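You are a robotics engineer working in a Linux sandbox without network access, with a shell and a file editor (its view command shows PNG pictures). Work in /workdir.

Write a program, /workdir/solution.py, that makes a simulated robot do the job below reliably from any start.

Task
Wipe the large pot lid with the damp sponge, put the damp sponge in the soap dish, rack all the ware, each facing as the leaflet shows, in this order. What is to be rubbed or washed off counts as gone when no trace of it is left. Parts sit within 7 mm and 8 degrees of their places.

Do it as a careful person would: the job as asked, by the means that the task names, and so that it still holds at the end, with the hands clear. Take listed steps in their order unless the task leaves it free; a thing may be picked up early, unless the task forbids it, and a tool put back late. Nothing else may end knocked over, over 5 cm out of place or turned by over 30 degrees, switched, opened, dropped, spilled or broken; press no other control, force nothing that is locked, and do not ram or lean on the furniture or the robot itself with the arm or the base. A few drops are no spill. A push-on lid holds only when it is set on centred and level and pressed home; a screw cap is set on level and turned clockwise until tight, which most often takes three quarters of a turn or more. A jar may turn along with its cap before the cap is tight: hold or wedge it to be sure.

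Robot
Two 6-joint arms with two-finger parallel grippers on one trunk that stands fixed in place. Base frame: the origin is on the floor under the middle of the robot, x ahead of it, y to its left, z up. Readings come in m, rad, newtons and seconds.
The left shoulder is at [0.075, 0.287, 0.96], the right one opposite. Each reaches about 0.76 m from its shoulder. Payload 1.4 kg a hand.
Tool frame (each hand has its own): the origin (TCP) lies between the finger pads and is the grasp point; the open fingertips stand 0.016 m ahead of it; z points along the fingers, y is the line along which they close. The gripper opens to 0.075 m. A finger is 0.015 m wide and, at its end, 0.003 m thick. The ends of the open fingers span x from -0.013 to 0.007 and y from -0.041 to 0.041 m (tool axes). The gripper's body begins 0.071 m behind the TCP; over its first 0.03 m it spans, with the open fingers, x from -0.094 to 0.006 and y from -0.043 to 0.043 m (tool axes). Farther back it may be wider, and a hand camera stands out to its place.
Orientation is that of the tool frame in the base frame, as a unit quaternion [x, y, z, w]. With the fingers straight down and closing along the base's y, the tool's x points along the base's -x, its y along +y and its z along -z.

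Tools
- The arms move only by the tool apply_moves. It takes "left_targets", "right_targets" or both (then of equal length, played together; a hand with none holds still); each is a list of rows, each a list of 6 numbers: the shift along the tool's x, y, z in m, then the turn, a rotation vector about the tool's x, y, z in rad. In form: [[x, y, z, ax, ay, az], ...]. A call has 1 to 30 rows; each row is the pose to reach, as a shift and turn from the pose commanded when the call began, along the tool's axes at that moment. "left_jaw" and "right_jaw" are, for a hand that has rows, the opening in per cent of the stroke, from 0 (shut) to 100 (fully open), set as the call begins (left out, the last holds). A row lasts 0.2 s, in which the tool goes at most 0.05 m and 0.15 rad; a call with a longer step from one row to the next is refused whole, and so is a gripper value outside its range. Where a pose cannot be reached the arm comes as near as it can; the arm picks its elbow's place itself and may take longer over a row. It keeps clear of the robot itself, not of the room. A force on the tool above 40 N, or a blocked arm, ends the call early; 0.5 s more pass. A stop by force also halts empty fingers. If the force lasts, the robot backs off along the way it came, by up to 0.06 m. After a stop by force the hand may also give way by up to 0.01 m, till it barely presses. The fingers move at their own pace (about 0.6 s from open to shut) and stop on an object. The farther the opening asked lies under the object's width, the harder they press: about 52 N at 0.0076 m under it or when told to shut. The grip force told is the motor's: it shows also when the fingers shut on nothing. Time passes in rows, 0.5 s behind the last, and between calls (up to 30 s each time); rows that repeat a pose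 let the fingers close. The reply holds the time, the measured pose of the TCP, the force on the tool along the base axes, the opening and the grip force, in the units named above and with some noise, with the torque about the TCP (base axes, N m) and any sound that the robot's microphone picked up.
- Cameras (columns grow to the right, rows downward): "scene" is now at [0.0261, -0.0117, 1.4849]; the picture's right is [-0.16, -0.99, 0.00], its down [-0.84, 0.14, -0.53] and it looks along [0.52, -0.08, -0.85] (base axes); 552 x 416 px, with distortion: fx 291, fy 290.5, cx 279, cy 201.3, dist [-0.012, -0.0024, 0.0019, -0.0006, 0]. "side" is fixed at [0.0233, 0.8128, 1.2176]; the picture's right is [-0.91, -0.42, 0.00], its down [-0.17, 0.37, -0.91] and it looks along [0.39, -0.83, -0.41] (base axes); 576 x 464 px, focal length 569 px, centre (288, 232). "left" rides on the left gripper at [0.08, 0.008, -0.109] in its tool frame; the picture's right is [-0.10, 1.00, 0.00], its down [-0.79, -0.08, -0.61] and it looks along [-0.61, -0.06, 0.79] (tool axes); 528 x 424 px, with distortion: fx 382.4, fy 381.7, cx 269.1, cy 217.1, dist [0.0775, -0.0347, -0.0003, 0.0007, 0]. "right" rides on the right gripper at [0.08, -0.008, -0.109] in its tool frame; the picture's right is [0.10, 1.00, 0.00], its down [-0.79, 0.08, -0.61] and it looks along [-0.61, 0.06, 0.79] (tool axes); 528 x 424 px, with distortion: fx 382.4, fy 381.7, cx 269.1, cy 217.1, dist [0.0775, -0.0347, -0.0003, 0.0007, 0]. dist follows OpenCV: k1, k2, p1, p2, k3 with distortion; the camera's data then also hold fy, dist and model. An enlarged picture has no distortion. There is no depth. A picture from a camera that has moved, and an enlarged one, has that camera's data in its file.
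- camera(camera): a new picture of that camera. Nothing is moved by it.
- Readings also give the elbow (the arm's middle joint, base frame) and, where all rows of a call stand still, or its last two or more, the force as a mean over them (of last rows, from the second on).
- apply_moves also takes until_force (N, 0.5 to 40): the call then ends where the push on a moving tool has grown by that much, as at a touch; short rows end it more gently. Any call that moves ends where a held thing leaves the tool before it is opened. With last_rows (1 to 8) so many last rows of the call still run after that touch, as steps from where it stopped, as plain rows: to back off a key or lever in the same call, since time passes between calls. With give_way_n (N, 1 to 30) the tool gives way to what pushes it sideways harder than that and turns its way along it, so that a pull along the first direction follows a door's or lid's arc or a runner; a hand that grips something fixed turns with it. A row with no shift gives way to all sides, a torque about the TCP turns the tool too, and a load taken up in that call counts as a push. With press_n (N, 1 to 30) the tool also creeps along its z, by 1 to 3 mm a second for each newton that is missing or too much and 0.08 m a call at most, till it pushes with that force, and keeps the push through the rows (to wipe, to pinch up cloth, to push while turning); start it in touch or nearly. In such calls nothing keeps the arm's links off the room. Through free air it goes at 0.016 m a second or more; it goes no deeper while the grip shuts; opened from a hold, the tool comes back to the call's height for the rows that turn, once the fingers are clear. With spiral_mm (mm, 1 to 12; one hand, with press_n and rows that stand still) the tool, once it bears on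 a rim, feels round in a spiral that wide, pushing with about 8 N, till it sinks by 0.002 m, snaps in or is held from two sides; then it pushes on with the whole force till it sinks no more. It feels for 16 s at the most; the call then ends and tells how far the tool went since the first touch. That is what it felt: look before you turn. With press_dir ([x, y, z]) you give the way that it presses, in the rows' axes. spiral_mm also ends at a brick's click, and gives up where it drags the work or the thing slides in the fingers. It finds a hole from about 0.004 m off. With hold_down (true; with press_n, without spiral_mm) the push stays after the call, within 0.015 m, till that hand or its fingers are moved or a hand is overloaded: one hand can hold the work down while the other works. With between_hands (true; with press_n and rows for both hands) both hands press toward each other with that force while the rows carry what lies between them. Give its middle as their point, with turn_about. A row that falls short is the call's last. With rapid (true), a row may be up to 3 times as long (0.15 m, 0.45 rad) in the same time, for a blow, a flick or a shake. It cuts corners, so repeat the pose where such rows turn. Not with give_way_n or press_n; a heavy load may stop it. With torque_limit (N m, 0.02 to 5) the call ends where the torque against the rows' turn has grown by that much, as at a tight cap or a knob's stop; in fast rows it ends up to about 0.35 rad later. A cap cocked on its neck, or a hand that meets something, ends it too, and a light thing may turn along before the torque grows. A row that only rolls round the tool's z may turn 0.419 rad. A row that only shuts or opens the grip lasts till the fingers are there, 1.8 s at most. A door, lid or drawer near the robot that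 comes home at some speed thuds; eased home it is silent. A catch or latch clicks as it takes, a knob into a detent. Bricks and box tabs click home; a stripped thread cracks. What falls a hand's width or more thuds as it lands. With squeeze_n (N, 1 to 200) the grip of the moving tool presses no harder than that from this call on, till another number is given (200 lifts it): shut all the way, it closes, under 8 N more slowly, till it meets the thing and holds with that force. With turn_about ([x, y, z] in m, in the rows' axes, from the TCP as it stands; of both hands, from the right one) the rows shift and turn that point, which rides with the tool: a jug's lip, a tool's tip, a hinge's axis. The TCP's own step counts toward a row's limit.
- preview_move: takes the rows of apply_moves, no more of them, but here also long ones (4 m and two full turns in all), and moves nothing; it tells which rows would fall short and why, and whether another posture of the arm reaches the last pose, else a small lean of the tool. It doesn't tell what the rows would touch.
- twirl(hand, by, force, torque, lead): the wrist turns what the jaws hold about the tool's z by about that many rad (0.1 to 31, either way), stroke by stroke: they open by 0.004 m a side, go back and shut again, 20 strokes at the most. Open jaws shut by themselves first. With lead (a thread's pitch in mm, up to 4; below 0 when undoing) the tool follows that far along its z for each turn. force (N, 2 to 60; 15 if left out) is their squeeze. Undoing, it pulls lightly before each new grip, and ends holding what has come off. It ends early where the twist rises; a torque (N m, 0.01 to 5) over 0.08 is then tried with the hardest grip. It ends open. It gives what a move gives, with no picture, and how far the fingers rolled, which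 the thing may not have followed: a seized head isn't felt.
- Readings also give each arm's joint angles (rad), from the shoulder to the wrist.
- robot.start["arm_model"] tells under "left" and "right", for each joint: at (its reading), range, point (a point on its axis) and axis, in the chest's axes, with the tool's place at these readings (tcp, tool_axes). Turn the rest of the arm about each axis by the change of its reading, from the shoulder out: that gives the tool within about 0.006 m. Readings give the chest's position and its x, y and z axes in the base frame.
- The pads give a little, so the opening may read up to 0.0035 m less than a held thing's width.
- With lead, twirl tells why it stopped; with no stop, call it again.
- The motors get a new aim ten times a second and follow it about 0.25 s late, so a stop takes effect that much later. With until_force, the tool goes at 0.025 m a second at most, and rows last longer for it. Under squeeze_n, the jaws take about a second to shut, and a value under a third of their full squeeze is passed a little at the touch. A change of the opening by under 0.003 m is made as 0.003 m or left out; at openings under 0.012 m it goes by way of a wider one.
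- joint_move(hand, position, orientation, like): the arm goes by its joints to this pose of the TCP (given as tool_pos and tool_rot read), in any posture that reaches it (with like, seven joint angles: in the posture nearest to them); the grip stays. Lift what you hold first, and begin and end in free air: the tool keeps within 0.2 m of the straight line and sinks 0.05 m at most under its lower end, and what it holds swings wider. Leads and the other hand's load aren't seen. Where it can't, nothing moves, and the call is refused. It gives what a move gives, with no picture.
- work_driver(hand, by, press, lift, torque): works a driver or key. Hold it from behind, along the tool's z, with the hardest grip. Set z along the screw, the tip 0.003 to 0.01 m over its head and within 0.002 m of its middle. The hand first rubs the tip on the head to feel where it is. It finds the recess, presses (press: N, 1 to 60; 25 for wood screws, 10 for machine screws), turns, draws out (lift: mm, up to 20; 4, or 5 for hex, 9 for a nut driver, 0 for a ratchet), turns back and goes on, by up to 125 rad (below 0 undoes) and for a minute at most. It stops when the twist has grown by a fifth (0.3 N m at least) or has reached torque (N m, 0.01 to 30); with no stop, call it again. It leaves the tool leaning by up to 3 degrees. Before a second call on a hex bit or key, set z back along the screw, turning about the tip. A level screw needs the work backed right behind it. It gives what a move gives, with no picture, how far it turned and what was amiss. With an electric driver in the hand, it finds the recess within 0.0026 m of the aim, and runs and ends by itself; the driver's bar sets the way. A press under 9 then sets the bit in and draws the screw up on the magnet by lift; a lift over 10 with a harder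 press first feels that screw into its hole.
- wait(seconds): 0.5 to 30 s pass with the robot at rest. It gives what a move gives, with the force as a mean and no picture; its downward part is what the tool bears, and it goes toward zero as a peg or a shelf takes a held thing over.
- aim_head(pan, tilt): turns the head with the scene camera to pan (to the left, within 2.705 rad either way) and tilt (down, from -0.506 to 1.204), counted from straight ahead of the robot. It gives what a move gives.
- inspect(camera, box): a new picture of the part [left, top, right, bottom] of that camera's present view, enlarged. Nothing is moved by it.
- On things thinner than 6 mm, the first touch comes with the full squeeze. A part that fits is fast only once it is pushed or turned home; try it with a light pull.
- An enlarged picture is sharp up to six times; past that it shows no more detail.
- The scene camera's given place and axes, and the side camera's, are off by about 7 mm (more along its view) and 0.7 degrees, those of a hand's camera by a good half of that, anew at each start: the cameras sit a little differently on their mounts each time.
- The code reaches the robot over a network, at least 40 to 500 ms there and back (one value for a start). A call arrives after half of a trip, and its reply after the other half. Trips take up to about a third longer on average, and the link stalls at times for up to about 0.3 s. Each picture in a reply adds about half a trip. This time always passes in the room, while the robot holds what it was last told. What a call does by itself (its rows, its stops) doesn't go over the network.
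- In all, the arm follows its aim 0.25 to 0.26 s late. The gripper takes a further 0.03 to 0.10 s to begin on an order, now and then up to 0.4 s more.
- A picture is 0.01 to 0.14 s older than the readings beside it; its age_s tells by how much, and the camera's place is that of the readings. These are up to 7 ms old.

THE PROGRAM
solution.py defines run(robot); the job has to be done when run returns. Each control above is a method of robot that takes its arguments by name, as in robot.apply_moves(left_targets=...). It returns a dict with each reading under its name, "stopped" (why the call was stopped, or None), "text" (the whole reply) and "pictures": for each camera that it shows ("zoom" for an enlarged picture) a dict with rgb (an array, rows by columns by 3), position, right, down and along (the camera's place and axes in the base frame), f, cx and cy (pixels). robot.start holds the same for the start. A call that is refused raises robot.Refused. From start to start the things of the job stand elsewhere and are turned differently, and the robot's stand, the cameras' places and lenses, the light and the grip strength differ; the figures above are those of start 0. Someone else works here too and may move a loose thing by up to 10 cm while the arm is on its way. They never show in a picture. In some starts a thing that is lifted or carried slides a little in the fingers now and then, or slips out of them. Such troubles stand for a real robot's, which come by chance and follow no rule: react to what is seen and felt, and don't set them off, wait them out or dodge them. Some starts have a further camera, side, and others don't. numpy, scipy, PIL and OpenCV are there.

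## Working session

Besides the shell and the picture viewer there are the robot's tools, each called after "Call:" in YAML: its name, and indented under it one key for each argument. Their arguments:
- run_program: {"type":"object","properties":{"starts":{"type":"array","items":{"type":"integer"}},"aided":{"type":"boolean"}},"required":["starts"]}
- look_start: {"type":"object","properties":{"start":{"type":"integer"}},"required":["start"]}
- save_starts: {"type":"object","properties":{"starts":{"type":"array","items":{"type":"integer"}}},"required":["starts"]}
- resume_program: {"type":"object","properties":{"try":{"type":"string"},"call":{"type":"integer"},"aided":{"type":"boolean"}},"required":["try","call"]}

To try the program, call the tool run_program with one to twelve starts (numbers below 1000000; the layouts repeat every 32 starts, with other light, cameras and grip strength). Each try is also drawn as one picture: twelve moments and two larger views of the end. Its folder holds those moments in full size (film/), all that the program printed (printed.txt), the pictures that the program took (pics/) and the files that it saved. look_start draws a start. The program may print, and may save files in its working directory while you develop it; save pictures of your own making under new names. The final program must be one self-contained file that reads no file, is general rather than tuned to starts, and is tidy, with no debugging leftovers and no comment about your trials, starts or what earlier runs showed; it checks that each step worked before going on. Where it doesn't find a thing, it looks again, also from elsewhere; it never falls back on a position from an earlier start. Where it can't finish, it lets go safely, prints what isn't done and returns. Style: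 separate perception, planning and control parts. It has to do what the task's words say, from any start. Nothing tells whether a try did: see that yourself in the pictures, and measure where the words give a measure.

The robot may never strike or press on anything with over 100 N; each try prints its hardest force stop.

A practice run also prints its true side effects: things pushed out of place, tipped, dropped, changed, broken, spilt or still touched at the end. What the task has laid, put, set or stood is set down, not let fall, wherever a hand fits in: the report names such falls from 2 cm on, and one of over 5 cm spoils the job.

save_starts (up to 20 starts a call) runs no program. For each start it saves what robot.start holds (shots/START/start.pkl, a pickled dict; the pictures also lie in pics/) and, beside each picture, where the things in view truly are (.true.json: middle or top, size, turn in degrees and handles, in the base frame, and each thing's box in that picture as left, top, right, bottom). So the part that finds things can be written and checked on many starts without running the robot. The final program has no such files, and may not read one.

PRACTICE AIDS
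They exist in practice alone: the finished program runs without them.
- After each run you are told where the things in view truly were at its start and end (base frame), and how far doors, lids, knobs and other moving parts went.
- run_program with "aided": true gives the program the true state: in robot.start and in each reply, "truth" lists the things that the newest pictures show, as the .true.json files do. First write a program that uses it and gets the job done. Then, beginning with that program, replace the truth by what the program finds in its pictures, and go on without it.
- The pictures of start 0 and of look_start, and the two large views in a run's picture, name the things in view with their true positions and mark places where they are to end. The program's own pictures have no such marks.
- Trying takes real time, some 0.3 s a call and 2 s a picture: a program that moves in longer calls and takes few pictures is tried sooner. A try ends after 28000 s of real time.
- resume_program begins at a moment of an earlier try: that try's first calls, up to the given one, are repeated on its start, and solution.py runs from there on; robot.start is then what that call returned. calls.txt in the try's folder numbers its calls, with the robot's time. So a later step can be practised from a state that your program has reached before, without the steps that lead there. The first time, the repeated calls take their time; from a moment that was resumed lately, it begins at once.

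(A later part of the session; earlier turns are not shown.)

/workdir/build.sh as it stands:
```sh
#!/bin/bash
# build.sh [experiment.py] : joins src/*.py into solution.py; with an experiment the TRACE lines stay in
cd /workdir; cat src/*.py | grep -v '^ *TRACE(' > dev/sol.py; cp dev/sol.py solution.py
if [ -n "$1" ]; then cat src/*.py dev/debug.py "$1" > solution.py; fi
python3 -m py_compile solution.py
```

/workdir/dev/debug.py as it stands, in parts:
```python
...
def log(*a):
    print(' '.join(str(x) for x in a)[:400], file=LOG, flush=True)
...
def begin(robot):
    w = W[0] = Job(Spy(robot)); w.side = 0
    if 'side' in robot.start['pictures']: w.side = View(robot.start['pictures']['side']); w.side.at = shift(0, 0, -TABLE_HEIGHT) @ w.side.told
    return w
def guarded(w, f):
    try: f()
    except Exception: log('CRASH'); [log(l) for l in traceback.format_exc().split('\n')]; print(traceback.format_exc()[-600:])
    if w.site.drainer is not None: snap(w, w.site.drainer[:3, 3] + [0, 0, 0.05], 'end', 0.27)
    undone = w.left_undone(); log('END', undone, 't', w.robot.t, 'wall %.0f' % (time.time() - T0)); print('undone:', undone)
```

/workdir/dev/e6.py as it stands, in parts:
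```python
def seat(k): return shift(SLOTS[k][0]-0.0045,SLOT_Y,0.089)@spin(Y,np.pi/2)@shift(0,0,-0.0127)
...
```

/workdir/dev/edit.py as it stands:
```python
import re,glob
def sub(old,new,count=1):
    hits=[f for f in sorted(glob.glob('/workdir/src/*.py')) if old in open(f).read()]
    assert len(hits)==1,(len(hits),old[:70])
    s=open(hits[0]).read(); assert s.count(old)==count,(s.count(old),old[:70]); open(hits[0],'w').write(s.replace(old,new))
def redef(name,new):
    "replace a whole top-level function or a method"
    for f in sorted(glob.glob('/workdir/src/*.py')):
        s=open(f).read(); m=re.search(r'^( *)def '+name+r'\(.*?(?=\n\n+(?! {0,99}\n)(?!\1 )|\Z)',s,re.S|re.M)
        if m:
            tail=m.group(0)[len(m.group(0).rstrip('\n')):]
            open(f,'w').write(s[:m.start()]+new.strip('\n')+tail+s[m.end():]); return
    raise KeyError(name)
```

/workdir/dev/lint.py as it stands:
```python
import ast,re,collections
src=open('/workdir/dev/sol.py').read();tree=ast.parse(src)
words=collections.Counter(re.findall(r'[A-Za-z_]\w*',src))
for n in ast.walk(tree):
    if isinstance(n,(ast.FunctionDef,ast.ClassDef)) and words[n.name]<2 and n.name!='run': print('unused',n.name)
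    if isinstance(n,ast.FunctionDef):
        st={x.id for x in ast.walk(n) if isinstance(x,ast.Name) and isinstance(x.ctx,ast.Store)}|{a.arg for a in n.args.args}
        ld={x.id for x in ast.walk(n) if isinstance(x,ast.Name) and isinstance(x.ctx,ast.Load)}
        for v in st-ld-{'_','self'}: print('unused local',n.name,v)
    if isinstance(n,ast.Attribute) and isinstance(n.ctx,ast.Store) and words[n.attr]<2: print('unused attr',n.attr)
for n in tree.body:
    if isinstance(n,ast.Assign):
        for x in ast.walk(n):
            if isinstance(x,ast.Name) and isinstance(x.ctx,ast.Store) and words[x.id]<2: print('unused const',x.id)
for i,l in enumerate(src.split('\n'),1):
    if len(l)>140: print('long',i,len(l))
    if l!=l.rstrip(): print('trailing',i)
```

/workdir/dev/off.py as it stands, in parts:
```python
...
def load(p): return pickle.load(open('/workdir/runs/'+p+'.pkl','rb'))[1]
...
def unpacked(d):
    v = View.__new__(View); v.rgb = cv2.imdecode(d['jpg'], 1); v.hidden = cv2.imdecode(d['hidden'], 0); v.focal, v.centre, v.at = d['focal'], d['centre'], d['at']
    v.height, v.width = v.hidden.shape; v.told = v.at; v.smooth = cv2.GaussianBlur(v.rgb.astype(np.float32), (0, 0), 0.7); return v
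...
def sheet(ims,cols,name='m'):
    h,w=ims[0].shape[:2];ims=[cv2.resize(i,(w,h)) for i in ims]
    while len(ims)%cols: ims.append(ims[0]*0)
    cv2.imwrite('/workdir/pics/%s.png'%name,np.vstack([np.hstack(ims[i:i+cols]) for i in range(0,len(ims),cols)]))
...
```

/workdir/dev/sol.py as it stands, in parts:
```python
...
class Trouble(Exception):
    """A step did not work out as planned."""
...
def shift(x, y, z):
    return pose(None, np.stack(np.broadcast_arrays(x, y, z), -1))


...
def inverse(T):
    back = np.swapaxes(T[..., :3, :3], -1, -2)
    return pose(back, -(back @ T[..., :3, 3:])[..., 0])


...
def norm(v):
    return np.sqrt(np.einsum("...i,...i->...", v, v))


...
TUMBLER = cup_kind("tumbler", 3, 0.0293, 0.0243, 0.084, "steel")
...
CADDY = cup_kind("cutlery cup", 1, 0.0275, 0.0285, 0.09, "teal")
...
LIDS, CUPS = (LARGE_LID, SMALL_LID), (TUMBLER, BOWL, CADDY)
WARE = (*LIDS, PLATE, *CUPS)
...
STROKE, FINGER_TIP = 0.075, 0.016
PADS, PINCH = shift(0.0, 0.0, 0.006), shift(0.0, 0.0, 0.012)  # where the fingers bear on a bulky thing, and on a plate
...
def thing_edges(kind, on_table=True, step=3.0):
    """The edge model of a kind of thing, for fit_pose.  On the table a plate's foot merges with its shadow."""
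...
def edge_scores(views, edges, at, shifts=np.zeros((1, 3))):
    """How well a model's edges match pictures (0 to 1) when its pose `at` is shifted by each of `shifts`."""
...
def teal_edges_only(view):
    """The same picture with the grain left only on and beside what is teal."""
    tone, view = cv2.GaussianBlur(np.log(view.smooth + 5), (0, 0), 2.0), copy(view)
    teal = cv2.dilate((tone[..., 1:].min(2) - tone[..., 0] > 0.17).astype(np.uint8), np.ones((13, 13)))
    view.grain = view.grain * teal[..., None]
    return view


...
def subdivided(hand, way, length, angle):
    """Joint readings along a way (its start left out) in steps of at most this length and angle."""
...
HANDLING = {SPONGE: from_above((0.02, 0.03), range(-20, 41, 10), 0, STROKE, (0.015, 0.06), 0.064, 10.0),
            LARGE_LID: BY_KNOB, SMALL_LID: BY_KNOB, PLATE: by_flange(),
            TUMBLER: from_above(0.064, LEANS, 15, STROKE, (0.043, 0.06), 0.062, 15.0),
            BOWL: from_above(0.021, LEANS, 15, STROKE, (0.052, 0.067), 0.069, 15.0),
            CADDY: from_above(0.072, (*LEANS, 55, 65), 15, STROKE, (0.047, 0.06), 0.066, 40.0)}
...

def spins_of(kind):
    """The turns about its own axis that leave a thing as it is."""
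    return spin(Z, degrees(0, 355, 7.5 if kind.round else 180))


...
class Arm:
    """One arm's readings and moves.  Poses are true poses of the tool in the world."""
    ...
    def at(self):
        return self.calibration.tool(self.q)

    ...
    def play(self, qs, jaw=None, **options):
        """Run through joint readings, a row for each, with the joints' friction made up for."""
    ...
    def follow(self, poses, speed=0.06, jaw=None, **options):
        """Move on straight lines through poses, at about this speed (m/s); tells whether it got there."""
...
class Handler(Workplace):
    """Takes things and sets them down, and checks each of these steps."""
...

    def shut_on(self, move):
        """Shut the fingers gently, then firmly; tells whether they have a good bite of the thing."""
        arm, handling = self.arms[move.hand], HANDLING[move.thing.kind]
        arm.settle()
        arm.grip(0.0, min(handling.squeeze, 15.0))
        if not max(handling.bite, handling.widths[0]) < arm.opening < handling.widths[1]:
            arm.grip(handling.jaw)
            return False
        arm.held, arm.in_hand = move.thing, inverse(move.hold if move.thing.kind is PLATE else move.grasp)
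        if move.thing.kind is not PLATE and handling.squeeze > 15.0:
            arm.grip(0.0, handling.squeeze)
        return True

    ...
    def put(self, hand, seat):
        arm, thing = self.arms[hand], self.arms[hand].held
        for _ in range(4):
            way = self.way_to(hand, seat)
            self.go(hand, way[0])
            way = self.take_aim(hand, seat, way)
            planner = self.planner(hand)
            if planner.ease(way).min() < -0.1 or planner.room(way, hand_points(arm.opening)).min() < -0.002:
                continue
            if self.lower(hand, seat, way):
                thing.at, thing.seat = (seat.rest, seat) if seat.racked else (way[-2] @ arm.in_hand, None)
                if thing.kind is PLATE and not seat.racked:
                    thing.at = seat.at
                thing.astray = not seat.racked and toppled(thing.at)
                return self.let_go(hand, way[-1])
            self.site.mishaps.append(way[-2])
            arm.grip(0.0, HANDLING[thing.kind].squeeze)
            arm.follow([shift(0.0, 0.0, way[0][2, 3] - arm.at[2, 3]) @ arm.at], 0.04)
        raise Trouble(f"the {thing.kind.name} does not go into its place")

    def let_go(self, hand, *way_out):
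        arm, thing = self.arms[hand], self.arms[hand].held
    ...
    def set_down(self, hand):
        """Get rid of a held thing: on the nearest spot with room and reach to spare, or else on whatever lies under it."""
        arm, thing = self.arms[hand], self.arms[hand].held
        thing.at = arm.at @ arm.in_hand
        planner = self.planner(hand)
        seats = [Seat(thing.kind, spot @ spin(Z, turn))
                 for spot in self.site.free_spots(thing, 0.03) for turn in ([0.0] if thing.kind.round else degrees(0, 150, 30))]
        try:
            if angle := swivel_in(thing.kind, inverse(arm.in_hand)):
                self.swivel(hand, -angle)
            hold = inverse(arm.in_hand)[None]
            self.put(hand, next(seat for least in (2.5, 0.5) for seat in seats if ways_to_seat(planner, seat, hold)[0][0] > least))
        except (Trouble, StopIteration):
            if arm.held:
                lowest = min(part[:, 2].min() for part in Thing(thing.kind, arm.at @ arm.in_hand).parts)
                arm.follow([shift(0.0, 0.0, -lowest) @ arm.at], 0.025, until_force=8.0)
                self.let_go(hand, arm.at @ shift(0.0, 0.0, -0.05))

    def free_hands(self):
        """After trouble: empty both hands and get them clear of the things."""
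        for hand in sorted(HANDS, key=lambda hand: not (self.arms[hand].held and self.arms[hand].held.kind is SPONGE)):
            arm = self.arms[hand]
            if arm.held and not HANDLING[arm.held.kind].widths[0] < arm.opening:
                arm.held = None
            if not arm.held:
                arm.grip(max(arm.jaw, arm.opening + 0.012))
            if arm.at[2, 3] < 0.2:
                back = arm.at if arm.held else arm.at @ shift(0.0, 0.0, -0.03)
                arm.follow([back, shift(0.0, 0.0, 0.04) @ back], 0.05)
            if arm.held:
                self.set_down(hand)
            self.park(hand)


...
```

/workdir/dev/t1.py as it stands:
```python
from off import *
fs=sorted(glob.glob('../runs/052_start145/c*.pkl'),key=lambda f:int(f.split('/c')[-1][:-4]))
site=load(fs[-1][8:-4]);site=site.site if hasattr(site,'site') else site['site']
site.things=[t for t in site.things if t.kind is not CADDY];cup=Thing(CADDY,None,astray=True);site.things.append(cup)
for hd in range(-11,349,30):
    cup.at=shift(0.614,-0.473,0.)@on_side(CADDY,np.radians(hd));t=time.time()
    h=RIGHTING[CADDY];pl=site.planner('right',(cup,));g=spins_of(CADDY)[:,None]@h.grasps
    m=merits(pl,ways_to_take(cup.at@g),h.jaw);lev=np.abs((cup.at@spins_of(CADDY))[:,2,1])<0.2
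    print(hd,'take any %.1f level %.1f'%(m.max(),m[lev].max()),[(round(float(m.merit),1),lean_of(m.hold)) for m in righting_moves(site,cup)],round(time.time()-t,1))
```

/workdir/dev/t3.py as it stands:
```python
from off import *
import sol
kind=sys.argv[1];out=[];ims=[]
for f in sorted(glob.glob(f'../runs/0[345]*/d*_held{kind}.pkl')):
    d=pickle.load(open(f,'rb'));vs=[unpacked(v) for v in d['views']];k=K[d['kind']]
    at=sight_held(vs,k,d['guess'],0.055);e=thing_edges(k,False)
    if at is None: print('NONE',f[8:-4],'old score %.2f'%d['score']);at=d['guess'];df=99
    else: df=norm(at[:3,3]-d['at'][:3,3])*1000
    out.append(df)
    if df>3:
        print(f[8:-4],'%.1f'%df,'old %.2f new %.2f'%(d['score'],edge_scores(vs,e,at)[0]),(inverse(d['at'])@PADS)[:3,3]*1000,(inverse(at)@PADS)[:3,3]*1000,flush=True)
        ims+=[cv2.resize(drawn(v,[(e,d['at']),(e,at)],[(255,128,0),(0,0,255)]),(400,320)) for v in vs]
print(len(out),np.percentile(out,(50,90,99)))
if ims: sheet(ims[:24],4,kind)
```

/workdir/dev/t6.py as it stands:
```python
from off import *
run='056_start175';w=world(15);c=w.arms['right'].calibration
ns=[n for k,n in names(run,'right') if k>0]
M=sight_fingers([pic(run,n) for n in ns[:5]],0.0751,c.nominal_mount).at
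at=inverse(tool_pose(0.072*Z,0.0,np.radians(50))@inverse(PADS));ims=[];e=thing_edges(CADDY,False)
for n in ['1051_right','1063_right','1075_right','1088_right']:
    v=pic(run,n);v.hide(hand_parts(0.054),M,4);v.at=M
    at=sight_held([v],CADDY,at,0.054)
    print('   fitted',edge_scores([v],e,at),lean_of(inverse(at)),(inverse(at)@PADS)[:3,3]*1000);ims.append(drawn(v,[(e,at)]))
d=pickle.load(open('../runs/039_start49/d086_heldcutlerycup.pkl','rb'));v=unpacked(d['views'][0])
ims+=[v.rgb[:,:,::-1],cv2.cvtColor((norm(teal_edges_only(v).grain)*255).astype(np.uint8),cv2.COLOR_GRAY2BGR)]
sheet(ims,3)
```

View /workdir/pics/m.png

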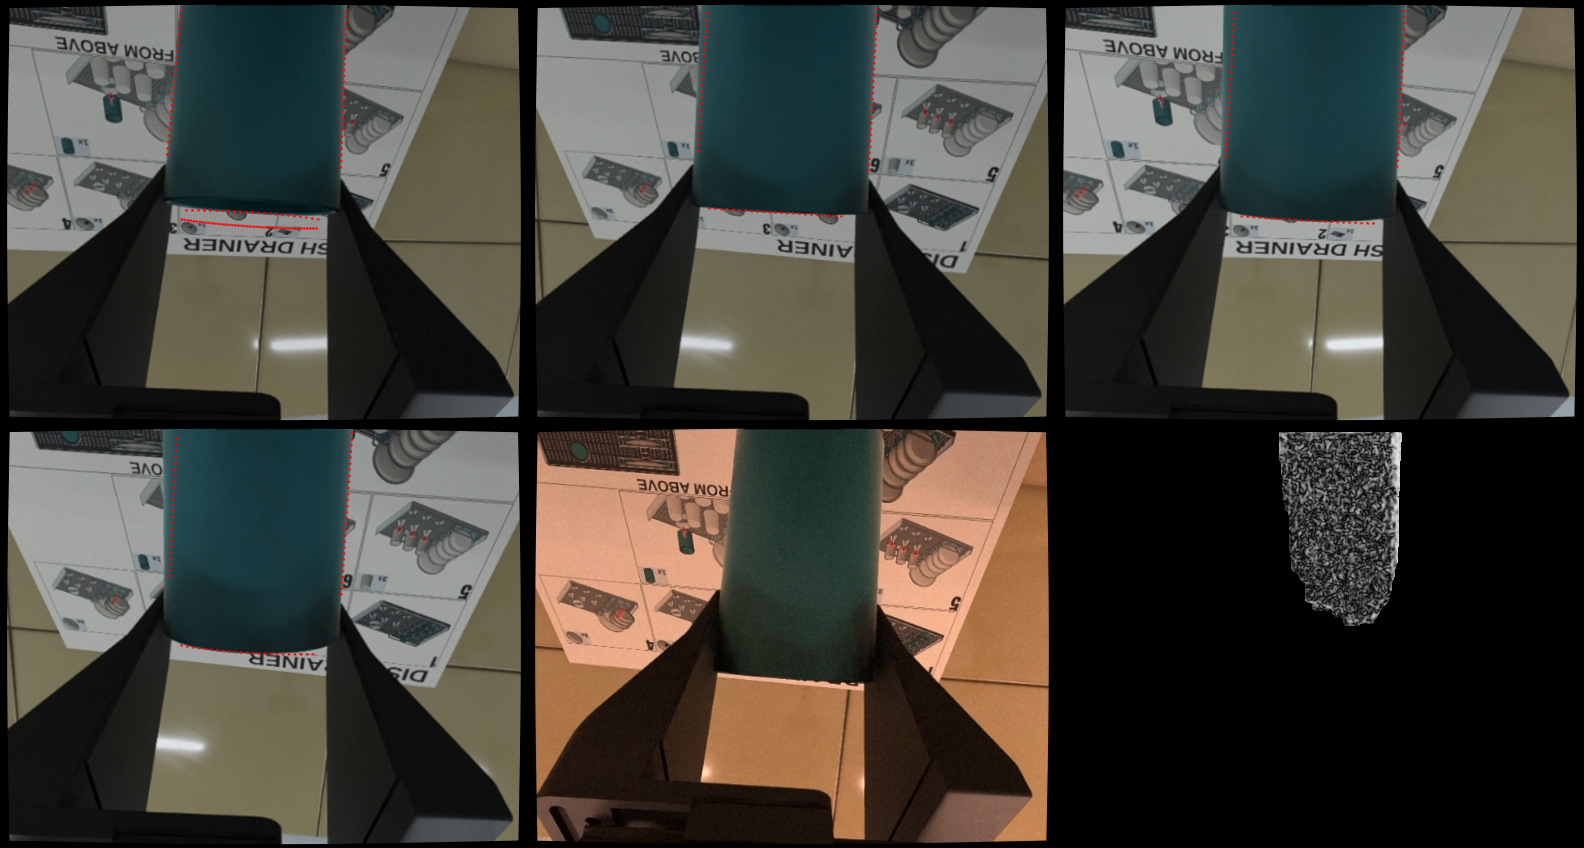

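```bash
cd /workdir/dev && export OMP_NUM_THREADS=1 && cat > e.py <<'E'
from edit import *
redef("teal_edges_only",'''def teal_edges_only(view):
    """The same picture with the grain left only on and beside what is more teal than the rest."""
    tealness, view = cv2.GaussianBlur(np.log(view.smooth + 5), (0, 0), 2.0) @ [-1.0, 0.5, 0.5], copy(view)
    teal = cv2.dilate((tealness > np.percentile(tealness, 60) + 0.2).astype(np.uint8), np.ones((13, 13)))
    view.grain = view.grain * teal[..., None]
    return view
''')
E
python3 e.py && cd .. && ./build.sh && cd dev && cat > t7.py <<'E'
from off import *
out=[];e=thing_edges(CADDY,False)
for f in sorted(glob.glob(f'../runs/0[345]*/d*_heldcutlerycup.pkl')):
    d=pickle.load(open(f,'rb'));vs=[unpacked(v) for v in d['views']]
    out.append(([edge_scores([teal_edges_only(v)],e,d['at'])[0]/max(edge_scores([v],e,d['at'])[0],1e-3) for v in vs],f[8:-20],vs))
r=np.array([o[0] for o in out]);print(np.percentile(r[:,0],(0,2,10,50)),np.percentile(r[r[:,1]>0,1],(0,2,10,50)))
ims=[]
for o in sorted(out,key=lambda o:o[0][0])[:4]:
    print(o[:2]);v=o[2][0];ims+=[cv2.resize(v.rgb[:,:,::-1],(400,320)),cv2.cvtColor((norm(teal_edges_only(v).grain)*255).astype(np.uint8),cv2.COLOR_GRAY2BGR)]
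sheet(ims,4)
E
(python3 t6.py; python3 t7.py) & python3 t3.py cutlerycup > a.txt; wait; grep -c . a.txt; tail -20 a.txt | cut -c1-130
```

```text
   fitted [0.54] 47 [ 2.87  0.08 83.24]
   fitted [0.85] 53 [-0.37 -0.5  86.55]
   fitted [0.81] 53 [-0.18 -0.63 84.6 ]
   fitted [0.75] 57 [-0.39 -0.56 84.06]
[0.88 0.95 1.   1.  ] [1. 1. 1. 1.]
([np.float64(0.882889838588455), np.float64(1.0)], '040_start48/d10')
([np.float64(0.9307347446860782), np.float64(1.0)], '039_start44/d09')
([np.float64(0.9444043391169059), np.float64(1.0)], '040_start48/d11')
([np.float64(0.9457862687133676), np.float64(1.0)], '035_start12/d12')
14
035_start24/d070_heldcutlerycup 5.5 old 0.91 new 0.88 [ 8.11 -0.07 73.23] [ 6.21 -0.1  75.31]
039_start55/d095_heldcutlerycup 3.2 old 0.92 new 0.83 [-1.64  0.26 68.46] [-5.28 -0.87 68.59]
042_start86/d107_heldcutlerycup 3.1 old 0.69 new 0.72 [ 1.82 -0.17 67.65] [ 0.06 -0.   70.73]
045_start122/d128_heldcutlerycup 3.2 old 0.85 new 0.89 [ 1.73 -0.07 63.25] [-0.04  0.29 66.24]
053_start159/d089_heldcutlerycup 3.8 old 0.77 new 0.78 [-0.26 -0.12 72.91] [-4.05  0.62 72.7 ]
053_start181/d106_heldcutlerycup 5.5 old 0.74 new 0.80 [ 5.71  0.77 72.49] [ 1.54  0.08 71.22]
054_start149/d090_heldcutlerycup 4.5 old 0.84 new 0.89 [ 0.75 -0.44 70.94] [-3.15  0.32 69.67]
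054_start181/d113_heldcutlerycup 3.0 old 0.90 new 0.84 [ 1.49  0.91 63.32] [ 1.87  0.55 62.67]
054_start181/d117_heldcutlerycup 6.3 old 0.79 new 0.84 [-0.65 -0.31 69.17] [ 0.12  1.41 66.77]
054_start181/d123_heldcutlerycup 3.6 old 0.85 new 0.81 [-2.16  0.02 63.73] [ 0.66  0.22 62.6 ]
054_start181/d135_heldcutlerycup 10.0 old 0.72 new 0.85 [ 2.24  0.28 68.91] [ 2.76 -0.44 65.52]
054_start181/d142_heldcutlerycup 4.9 old 0.84 new 0.80 [-2.69  0.89 64.29] [-0.64 -0.44 62.92]
054_start181/d148_heldcutlerycup 6.5 old 0.74 new 0.87 [ 1.12  0.25 66.3 ] [ 4.4   0.32 64.04]
131 [0.12 2.86 6.47]
```

View /workdir/pics/m.png

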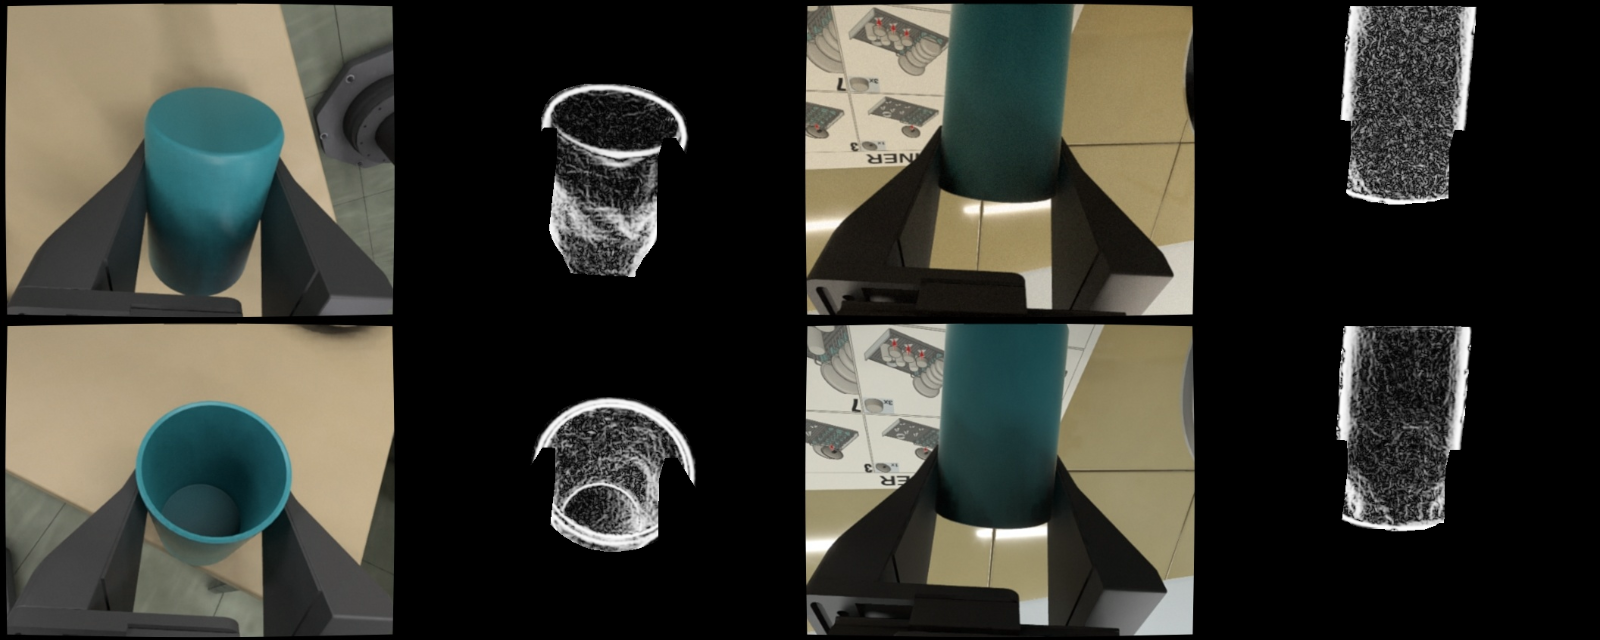

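```bash
cd /workdir/dev && export OMP_NUM_THREADS=1 && cat > e.py <<'E'
from edit import *
sub("""            arm.follow([shift(0.0, 0.0, way[0][2, 3] - arm.at[2, 3]) @ arm.at], 0.04)
""","""            arm.follow([shift(0.0, 0.0, way[0][2, 3] - arm.at[2, 3]) @ arm.at], 0.04)
            if seat.racked and barely_held(thing.kind, inverse(arm.in_hand)):
                break
""")
sub('''def spins_of(kind):''','''def barely_held(kind, hold):
    """Whether a cup has slid so far that the fingers have only its upper end."""
    return kind in CUPS and (hold @ PADS)[2, 3] > kind.height - 0.008


def spins_of(kind):''')
sub('''    def shut_on(self, move):''','''    def still_holds(self, hand):
        arm = self.arms[hand]
        if arm.held and arm.opening <= HANDLING[arm.held.kind].widths[0]:
            arm.held = None
        return arm.held is not None

    def shut_on(self, move):''')
sub("""        except (Trouble, StopIteration):
            if arm.held:
""","""        except (Trouble, StopIteration):
            if self.still_holds(hand):
""")
sub("""            if arm.held and not HANDLING[arm.held.kind].widths[0] < arm.opening:
                arm.held = None
            if not arm.held:
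""","""            if not self.still_holds(hand):
""")
E
python3 e.py && cat > cups.py <<'E'
def run(robot):
    global WARE, slant
    w = begin(robot); w.wiped = True; WARE = (TUMBLER, CADDY); w.put_sponge_away = lambda: None
    rng = np.random.default_rng(int(abs(robot.start['left_tool_pos'][0]) * 1e5)); done = []; slid = []
    travel, grasp = Arm.travel, Handler.grasp
    def slant(at):
        s = np.abs(at[..., 2, 1])
        return s if at.ndim == 3 else np.where(np.abs(at[..., 2, 2]) < 0.6, 4 * (0.5 - s), s)
    def dropping(arm, way, jaw=None):
        t = arm.held
        if t and not t.astray and done.count(t.kind) < 1 and t.kind in CUPS:
            qs = subdivided(arm.hand, np.vstack([arm.aim, way[1:]]), 0.033, 0.11); k = max(1, int(len(qs) * rng.uniform(0.2, 0.5))); done.append(t.kind)
            arm.play(qs[:k]); arm.play(qs[k:k + 2], min(arm.opening + 0.03, STROKE), squeeze_n=200)
            log('DROP', t.kind.name, k, len(qs), (arm.at @ arm.in_hand)[:3, 3] * 1000); arm.held = None
            raise Trouble('dropped')
        travel(arm, way, jaw)
    def high(self, move, depth=0.0):
        if move.thing.astray: log('SLANT %.2f' % (move.thing.at @ move.grasp)[2, 1])
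        if move.seat.racked and move.thing.kind in done and move.thing.kind not in slid:
            slid.append(move.thing.kind); log('SLID')
            grasp(self, replace(move, grasp=shift(0, 0, 0.013) @ move.grasp), depth); self.arms[move.hand].in_hand = inverse(move.grasp)
        else: grasp(self, move, depth)
    Arm.travel, Handler.grasp = dropping, high
    guarded(w, w.do)
E
cd .. && ./build.sh dev/cups.py && cd dev && python3 t1.py; python3 lint.py
```

```text
-11 take any 3.0 level 3.0 [(2.8, 120), (3.0, 60)] 3.2
19 take any 3.0 level 3.0 [(1.9, 105), (3.0, 60)] 3.6
49 take any 2.9 level 2.9 [(2.5, 105), (3.0, 60)] 5.8
79 take any 2.4 level -inf [(2.1, 60)] 0.1
109 take any 3.0 level 3.0 [(2.7, 50)] 0.1
139 take any 3.0 level 3.0 [(2.7, 50)] 0.1
169 take any 3.0 level 3.0 [(2.3, 40)] 0.1
199 take any 3.0 level 3.0 [(2.3, 40)] 0.0
229 take any 3.0 level 3.0 [(2.7, 60)] 0.1
259 take any 2.5 level -inf [(2.3, 90), (3.0, 60)] 7.1
289 take any 2.9 level 2.9 [(2.3, 120), (3.0, 60)] 5.2
319 take any 3.0 level 3.0 [(2.8, 120), (3.0, 60)] 3.9
```

Call:
run_program:
  starts: [175,177,169,171]

```text
start 175: the program crashed; ended at 155 s after 90 calls; force stops 0; side effects: none; picture: runs/057_start175/film.png
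truly, at the start (base frame, m): 
truly, at the end (base frame, m): 
Trouble: dropped.
   self.rack_ware()
    ~~~~~~~~~~~~~~^^
  File "solution.py", line 2593, in rack_ware
    TRACE("checkpoint", moves[0])
    ~~~~~^^^^^^^^^^^^^^^^^^^^^^^^
  File "solution.py", line 2712, in TRACE
    elif what == 'checkpoint': save(w, 'c%d' % w.robot.n)
                               ~~~~^^^^^^^^^^^^^^^^^^^^^^
  File "solution.py", line 2644, in save
    pickle.dump((r.n, w), open(name + '.pkl', 'wb')); log('SAVED', name, 'call', r.n, 't', r.t, 'wall %.0f' % (time.time() - T0))
    ~~~~~~~~~~~^^^^^^^^^^^^^^^^^^^^^^^^^^^^^^^^^^^^^
AttributeError: Can't get local object 'run.<locals>.<lambda>'

Traceback (most recent call last):
  File "solution.py", line 2750, in run
    guarded(w, w.do)
    ~~~~~~~^^^^^^^^^
  File "solution.py", line 2725, in guarded
    if w.site.drainer is not None: snap(w, w.site.drainer[:3, 3] + [0, 0, 0.05], 'end', 0.27)
                                   ~~~~^^^^^^^^^^^^^^^^^^^^^^^^^^^^^^^^^^^^^^^^^^^^^^^^^^^^^^
  File "solution.py", line 2680, in snap
    ims.append(w.robot.inspect(camera=c, box=[int(x) for x in b])['pictures']['zoom']['rgb'])
               ^^^^^^^^^^^^^^^
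AttributeError: 'NoneType' object has no attribute 'inspect'

start 177: the program crashed; ended at 211 s after 92 calls; force stops 0; side effects: drainer tumbler on the floor; picture: runs/057_start177/film.png
truly, at the start (base frame, m): 
truly, at the end (base frame, m): 
Trouble: dropped.
   self.rack_ware()
    ~~~~~~~~~~~~~~^^
  File "solution.py", line 2593, in rack_ware
    TRACE("checkpoint", moves[0])
    ~~~~~^^^^^^^^^^^^^^^^^^^^^^^^
  File "solution.py", line 2712, in TRACE
    elif what == 'checkpoint': save(w, 'c%d' % w.robot.n)
                               ~~~~^^^^^^^^^^^^^^^^^^^^^^
  File "solution.py", line 2644, in save
    pickle.dump((r.n, w), open(name + '.pkl', 'wb')); log('SAVED', name, 'call', r.n, 't', r.t, 'wall %.0f' % (time.time() - T0))
    ~~~~~~~~~~~^^^^^^^^^^^^^^^^^^^^^^^^^^^^^^^^^^^^^
AttributeError: Can't get local object 'run.<locals>.<lambda>'

Traceback (most recent call last):
  File "solution.py", line 2750, in run
    guarded(w, w.do)
    ~~~~~~~^^^^^^^^^
  File "solution.py", line 2725, in guarded
    if w.site.drainer is not None: snap(w, w.site.drainer[:3, 3] + [0, 0, 0.05], 'end', 0.27)
                                   ~~~~^^^^^^^^^^^^^^^^^^^^^^^^^^^^^^^^^^^^^^^^^^^^^^^^^^^^^^
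  File "solution.py", line 2680, in snap
    ims.append(w.robot.inspect(camera=c, box=[int(x) for x in b])['pictures']['zoom']['rgb'])
               ^^^^^^^^^^^^^^^
AttributeError: 'NoneType' object has no attribute 'inspect'

start 169: the program crashed; ended at 154 s after 95 calls; force stops 0; side effects: none; picture: runs/057_start169/film.png
truly, at the start (base frame, m): 
truly, at the end (base frame, m): 
Trouble: dropped.
   self.rack_ware()
    ~~~~~~~~~~~~~~^^
  File "solution.py", line 2593, in rack_ware
    TRACE("checkpoint", moves[0])
    ~~~~~^^^^^^^^^^^^^^^^^^^^^^^^
  File "solution.py", line 2712, in TRACE
    elif what == 'checkpoint': save(w, 'c%d' % w.robot.n)
                               ~~~~^^^^^^^^^^^^^^^^^^^^^^
  File "solution.py", line 2644, in save
    pickle.dump((r.n, w), open(name + '.pkl', 'wb')); log('SAVED', name, 'call', r.n, 't', r.t, 'wall %.0f' % (time.time() - T0))
    ~~~~~~~~~~~^^^^^^^^^^^^^^^^^^^^^^^^^^^^^^^^^^^^^
AttributeError: Can't get local object 'run.<locals>.<lambda>'

Traceback (most recent call last):
  File "solution.py", line 2750, in run
    guarded(w, w.do)
    ~~~~~~~^^^^^^^^^
  File "solution.py", line 2725, in guarded
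    if w.site.drainer is not None: snap(w, w.site.drainer[:3, 3] + [0, 0, 0.05], 'end', 0.27)
                                   ~~~~^^^^^^^^^^^^^^^^^^^^^^^^^^^^^^^^^^^^^^^^^^^^^^^^^^^^^^
  File "solution.py", line 2680, in snap
    ims.append(w.robot.inspect(camera=c, box=[int(x) for x in b])['pictures']['zoom']['rgb'])
               ^^^^^^^^^^^^^^^
AttributeError: 'NoneType' object has no attribute 'inspect'

start 171: the program crashed; ended at 178 s after 104 calls; force stops 0; side effects: none; picture: runs/057_start171/film.png
truly, at the start (base frame, m): 
truly, at the end (base frame, m): 
Trouble: dropped.
   self.rack_ware()
    ~~~~~~~~~~~~~~^^
  File "solution.py", line 2593, in rack_ware
    TRACE("checkpoint", moves[0])
    ~~~~~^^^^^^^^^^^^^^^^^^^^^^^^
  File "solution.py", line 2712, in TRACE
    elif what == 'checkpoint': save(w, 'c%d' % w.robot.n)
                               ~~~~^^^^^^^^^^^^^^^^^^^^^^
  File "solution.py", line 2644, in save
    pickle.dump((r.n, w), open(name + '.pkl', 'wb')); log('SAVED', name, 'call', r.n, 't', r.t, 'wall %.0f' % (time.time() - T0))
    ~~~~~~~~~~~^^^^^^^^^^^^^^^^^^^^^^^^^^^^^^^^^^^^^
AttributeError: Can't get local object 'run.<locals>.<lambda>'

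Traceback (most recent call last):
  File "solution.py", line 2750, in run
    guarded(w, w.do)
    ~~~~~~~^^^^^^^^^
  File "solution.py", line 2725, in guarded
    if w.site.drainer is not None: snap(w, w.site.drainer[:3, 3] + [0, 0, 0.05], 'end', 0.27)
                                   ~~~~^^^^^^^^^^^^^^^^^^^^^^^^^^^^^^^^^^^^^^^^^^^^^^^^^^^^^^
  File "solution.py", line 2680, in snap
    ims.append(w.robot.inspect(camera=c, box=[int(x) for x in b])['pictures']['zoom']['rgb'])
               ^^^^^^^^^^^^^^^
AttributeError: 'NoneType' object has no attribute 'inspect'
```

```bash
cd /workdir && grep -hE "DROP|MOVE|STRAY|survey" runs/057_start1*/log.txt | cut -c1-150; sed -i 's/w.put_sponge_away = lambda: None/Job.put_sponge_away = lambda self: None/' dev/cups.py; ./build.sh dev/cups.py; sed -n '/^class Planner/,/^def /p' src/50_planning.py
```

```text
survey seated 14  d001 drainer [0. 0.] -1.7 t 9 c22 w24 p5
MOVE right tumbler [ 347.6 -231.4   -0. ] to [559.5 -95.4  15.3] merit 2.83 lean 30 t 121 c56 w120 p14
DROP tumbler 4 14 [ 408.7 -196.8  142.2]
  STRAY tumbler 0.62 plain 0.63 [ 377.1 -177.1   29.2] [15.1 98.7 -5.8] t 151 c95 w168 p20
  STRAY tumbler 0.75  [ 371.9 -174.9   38.4] [16.5 98.4 -6. ] t 151 c95 w171 p23
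survey seated 14  d008 drainer [0. 0.] -1.7 t 151 c95 w171 p23
survey seated 14  d001 drainer [-0.1  0. ] 0.7 t 7 c20 w21 p5
MOVE left tumbler [441.  -95.9  -0. ] to [648.  -33.5  15.3] merit 2.61 lean 50 t 138 c62 w139 p15
DROP tumbler 5 12 [574.4 -81.9  90.4]
  STRAY soap dish 0.88 plain 0.83 [386.6  33.8   1.7] [ -1.9  -0.4 100. ] t 176 c104 w189 p20
  STRAY tumbler 0.71  [512.8  -5.6  51.4] [-86.9  27.8 -40.9] t 176 c104 w192 p23
survey seated 14  d008 drainer [-0.1  0. ] 0.7 t 176 c104 w192 p23
survey seated 14  d001 drainer [-0.1  0.1] 1.2 t 7 c20 w22 p5
MOVE right tumbler [389.6 -72.9  -0. ] to [605.6 -33.7  15.3] merit 2.72 lean 40 t 121 c56 w122 p16
DROP tumbler 3 12 [464.4 -35.   70.9]
  STRAY soap dish 0.90 plain 0.87 [388.   57.4  -2.1] [-2.9  1.7 99.9] t 152 c90 w170 p21
  STRAY tumbler 0.80  [345.3 -94.7  29. ] [ 56.  -82.8  -3.1] t 152 c90 w173 p24
survey seated 14  d008 drainer [-0.1  0.1] 1.2 t 152 c90 w173 p24
survey seated 14  d001 drainer [0.2 0. ] -1.2 t 8 c12 w21 p5
MOVE right tumbler [ 366.2 -327.9   -0. ] to [620.  -66.8  15.3] merit 2.72 lean 40 t 129 c48 w123 p13
DROP tumbler 4 16 [ 496.3 -247.4  104.6]
  STRAY none tumbler t 165 c78 w172 p18
survey seated 13 MISSING d008 drainer [0.2 0. ] -1.2 t 165 c78 w172 p18
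survey seated 13 MISSING d009 drainer [0.2 0. ] -1.2 t 179 c80 w180 p19
survey seated 13 MISSING d010 drainer [0.2 0. ] -1.2 t 183 c82 w184 p19
survey seated 13 MISSING d011 drainer [0.2 0. ] -1.2 t 188 c84 w188 p19
survey seated 13 MISSING d012 drainer [0.2 0. ] -1.2 t 198 c87 w196 p19
survey seated 13 MISSING d013 drainer [0.2 0. ] -1.2 t 201 c89 w200 p20
survey seated 13 MISSING d014 drainer [0.2 0. ] -1.2 t 206 c91 w204 p20
class Planner:
    """Reach, clearance and routes for one arm among given solids; mishaps are tool poses at which something failed."""

    def __init__(self, calibration, solids, mishaps=()):
        self.calibration, self.solids, self.mishaps = calibration, solids, mishaps
        self.random = np.random.default_rng(0)

    def ease(self, T):
        """How far tool poses lie within the arm's limits (rad; below zero is out of reach)."""
        q, spare = self.calibration.joints(T)
        bend = np.sign(spare) * np.sqrt(15.0 * np.abs(spare)) - 0.2
        wrist = np.pi / 2 - 0.12 - np.abs(q[..., 4] - np.pi / 2)
        return np.minimum(np.minimum(q - LIMITS[:, 0], LIMITS[:, 1] - q).min(-1) - 0.02, np.minimum(bend, wrist))

    def room_at(self, q, body, far=FAR):
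        """The clearance of the arm and of `body` (points in the tool frame) at joint readings.

        The robot shuns its own trunk by what it reads, so the pose as read has to be clear of that too.
        """
        shoulder, elbow, wrist, tool = arm_frames(self.calibration.hand, self.calibration.true_joints(q))
        foot, wrist, points = self.calibration.foot(), wrist[..., :3, 3], carried(tool, body)
        knuckle = tool[..., :3, 3] - tool[..., :3, :3] @ WRIST_TO_TOOL
        spine = np.stack([wrist + share * (elbow - wrist) for share in (0.0, 0.15, 0.3, 0.5)]
                         + [knuckle, (wrist + knuckle) / 2], -2)
        front = points[..., body[:, 2] > -0.15, :]
        own = np.minimum(off_segment(front, shoulder, elbow) - 0.06, off_segment(front, elbow, wrist) - 0.04)
        return np.minimum.reduce([clearance(carried(foot, points), self.solids, far), np.where(own < 0, own, far),
                                  clearance(carried(foot, spine), self.solids, far + LINK_RADIUS) - LINK_RADIUS,
                                  clearance(carried(forward(self.calibration.hand, q), body), TRUNK, far)])

    def room(self, T, body, far=FAR):
        return self.room_at(self.calibration.joints(T)[0], body, far)

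    def route(self, start, goal, body):
        """Corner points in joint space of a short way that keeps its distance."""
        ends = np.array([start, goal])
        margins = np.minimum(self.room_at(ends, body), 0.03)
        tools = self.calibration.tool(ends)
        lifted = [[q for q, T in zip(self.calibration.joints(raised)[0], raised) if self.ease(T) > 0] + [end]
                  for end, tool in zip(ends, tools)
                  for raised in [np.array([shift(0.0, 0.0, up) @ tool @ shift(0.0, 0.0, -back)
                                           for up in (0.03, 0.07, 0.12) for back in (0.0, 0.05)])]]
        for count, spread, tipping in ((1, 0.0, 0.0), (30, 0.02, 0.0), (40, 0.2, 0.0), (80, 0.4, 0.3), (160, 0.7, 1.0), (300, 0.9, 1.0)):
            first, last = (np.array(qs)[self.random.integers(len(qs), size=count)] if spread else end[None]
                           for qs, end in zip(lifted, ends))
            detour = spread * self.random.normal(size=(count, 6)) * [0.5, 0.7, 0.7, tipping, tipping, tipping]
            detour[:, 3] -= detour[:, 1] + detour[:, 2]
            middle = np.clip((first + last) / 2 + detour, *EASY_LIMITS.T)
            ways = np.stack(np.broadcast_arrays(start, first, middle if spread else (first + last) / 2, last, goal), 1)
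            for way in ways[np.argsort(norm(np.diff(ways, axis=1)).sum(1))]:
                qs = np.vstack([start, subdivided(self.calibration.hand, way, 0.02, 0.08)])
                moved = np.r_[0.0, np.cumsum(norm(np.diff(self.calibration.tool(qs)[:, :3, 3], axis=0)))]
                needed = np.minimum(np.minimum(margins[0] + 0.15 * moved, margins[1] + 0.15 * (moved[-1] - moved)), 0.03) - 0.004
                if all((self.room_at(qs[part], body) > needed[part]).all() for part in (np.s_[::4], np.s_[:])):
                    return way
        raise Trouble("no clear way for the arm")


def subdivided(hand, way, length, angle):
```

View /workdir/runs/057_start177/film.png

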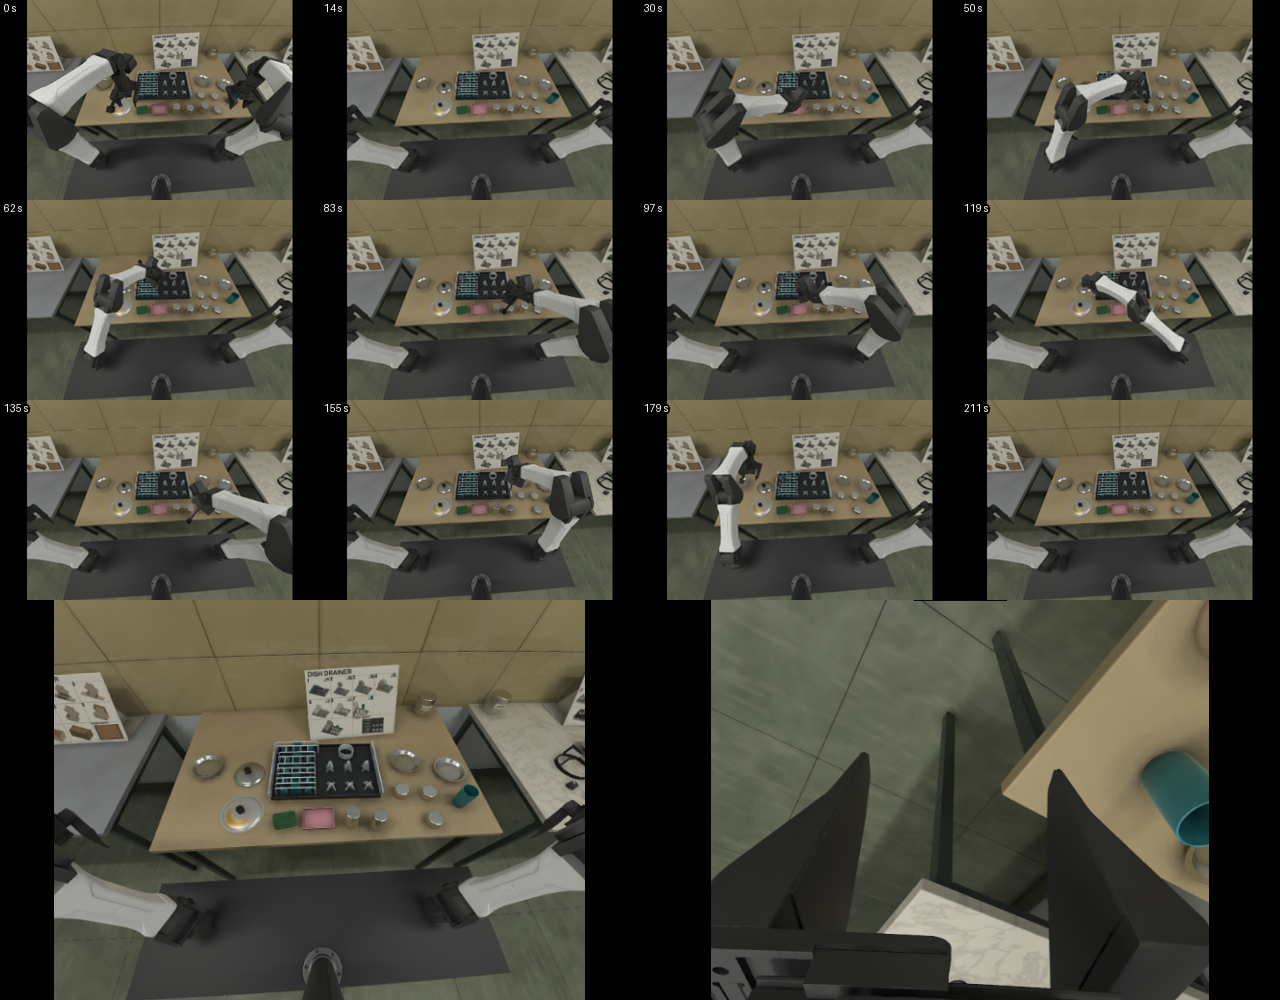

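Call:
run_program:
  starts: [175,173,169,171]

```text
start 175: the program ran to its end; ended at 648 s after 486 calls; force stops 0; side effects: none; picture: runs/058_start175/film.png
truly, at the start (base frame, m): 
truly, at the end (base frame, m): 
Trouble: dropped.
Trouble: dropped.
Trouble: the cutlery cup does not go into its place.
undone: ['putting the sponge in the soap dish', 'racking a large lid', 'racking a small lid', 'racking a plate', 'racking a plate', 'racking a plate', 'racking a bowl', 'racking a bowl', 'racking a bowl']

start 173: the program ran to its end; ended at 594 s after 422 calls; force stops 0; side effects: none; picture: runs/058_start173/film.png
truly, at the start (base frame, m): 
truly, at the end (base frame, m): 
Trouble: dropped.
Trouble: the tumbler is not in the fingers.
Trouble: dropped.
undone: ['putting the sponge in the soap dish', 'racking a large lid', 'racking a small lid', 'racking a plate', 'racking a plate', 'racking a plate', 'racking a bowl', 'racking a bowl', 'racking a bowl']

start 169: the program ran to its end; ended at 713 s after 564 calls; force stops 0; side effects: none; picture: runs/058_start169/film.png
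truly, at the start (base frame, m): 
truly, at the end (base frame, m): 
Trouble: dropped.
Trouble: the tumbler is not where it was.
Trouble: the fingers do not get round the tumbler.
Trouble: dropped.
undone: ['putting the sponge in the soap dish', 'racking a large lid', 'racking a small lid', 'racking a plate', 'racking a plate', 'racking a plate', 'racking a bowl', 'racking a bowl', 'racking a bowl']

start 171: the program ran to its end; ended at 524 s after 386 calls; force stops 0; side effects: none; picture: runs/058_start171/film.png
truly, at the start (base frame, m): 
truly, at the end (base frame, m): 
Trouble: dropped.
Trouble: dropped.
undone: ['putting the sponge in the soap dish', 'racking a large lid', 'racking a small lid', 'racking a plate', 'racking a plate', 'racking a plate', 'racking a bowl', 'racking a bowl', 'racking a bowl']
```

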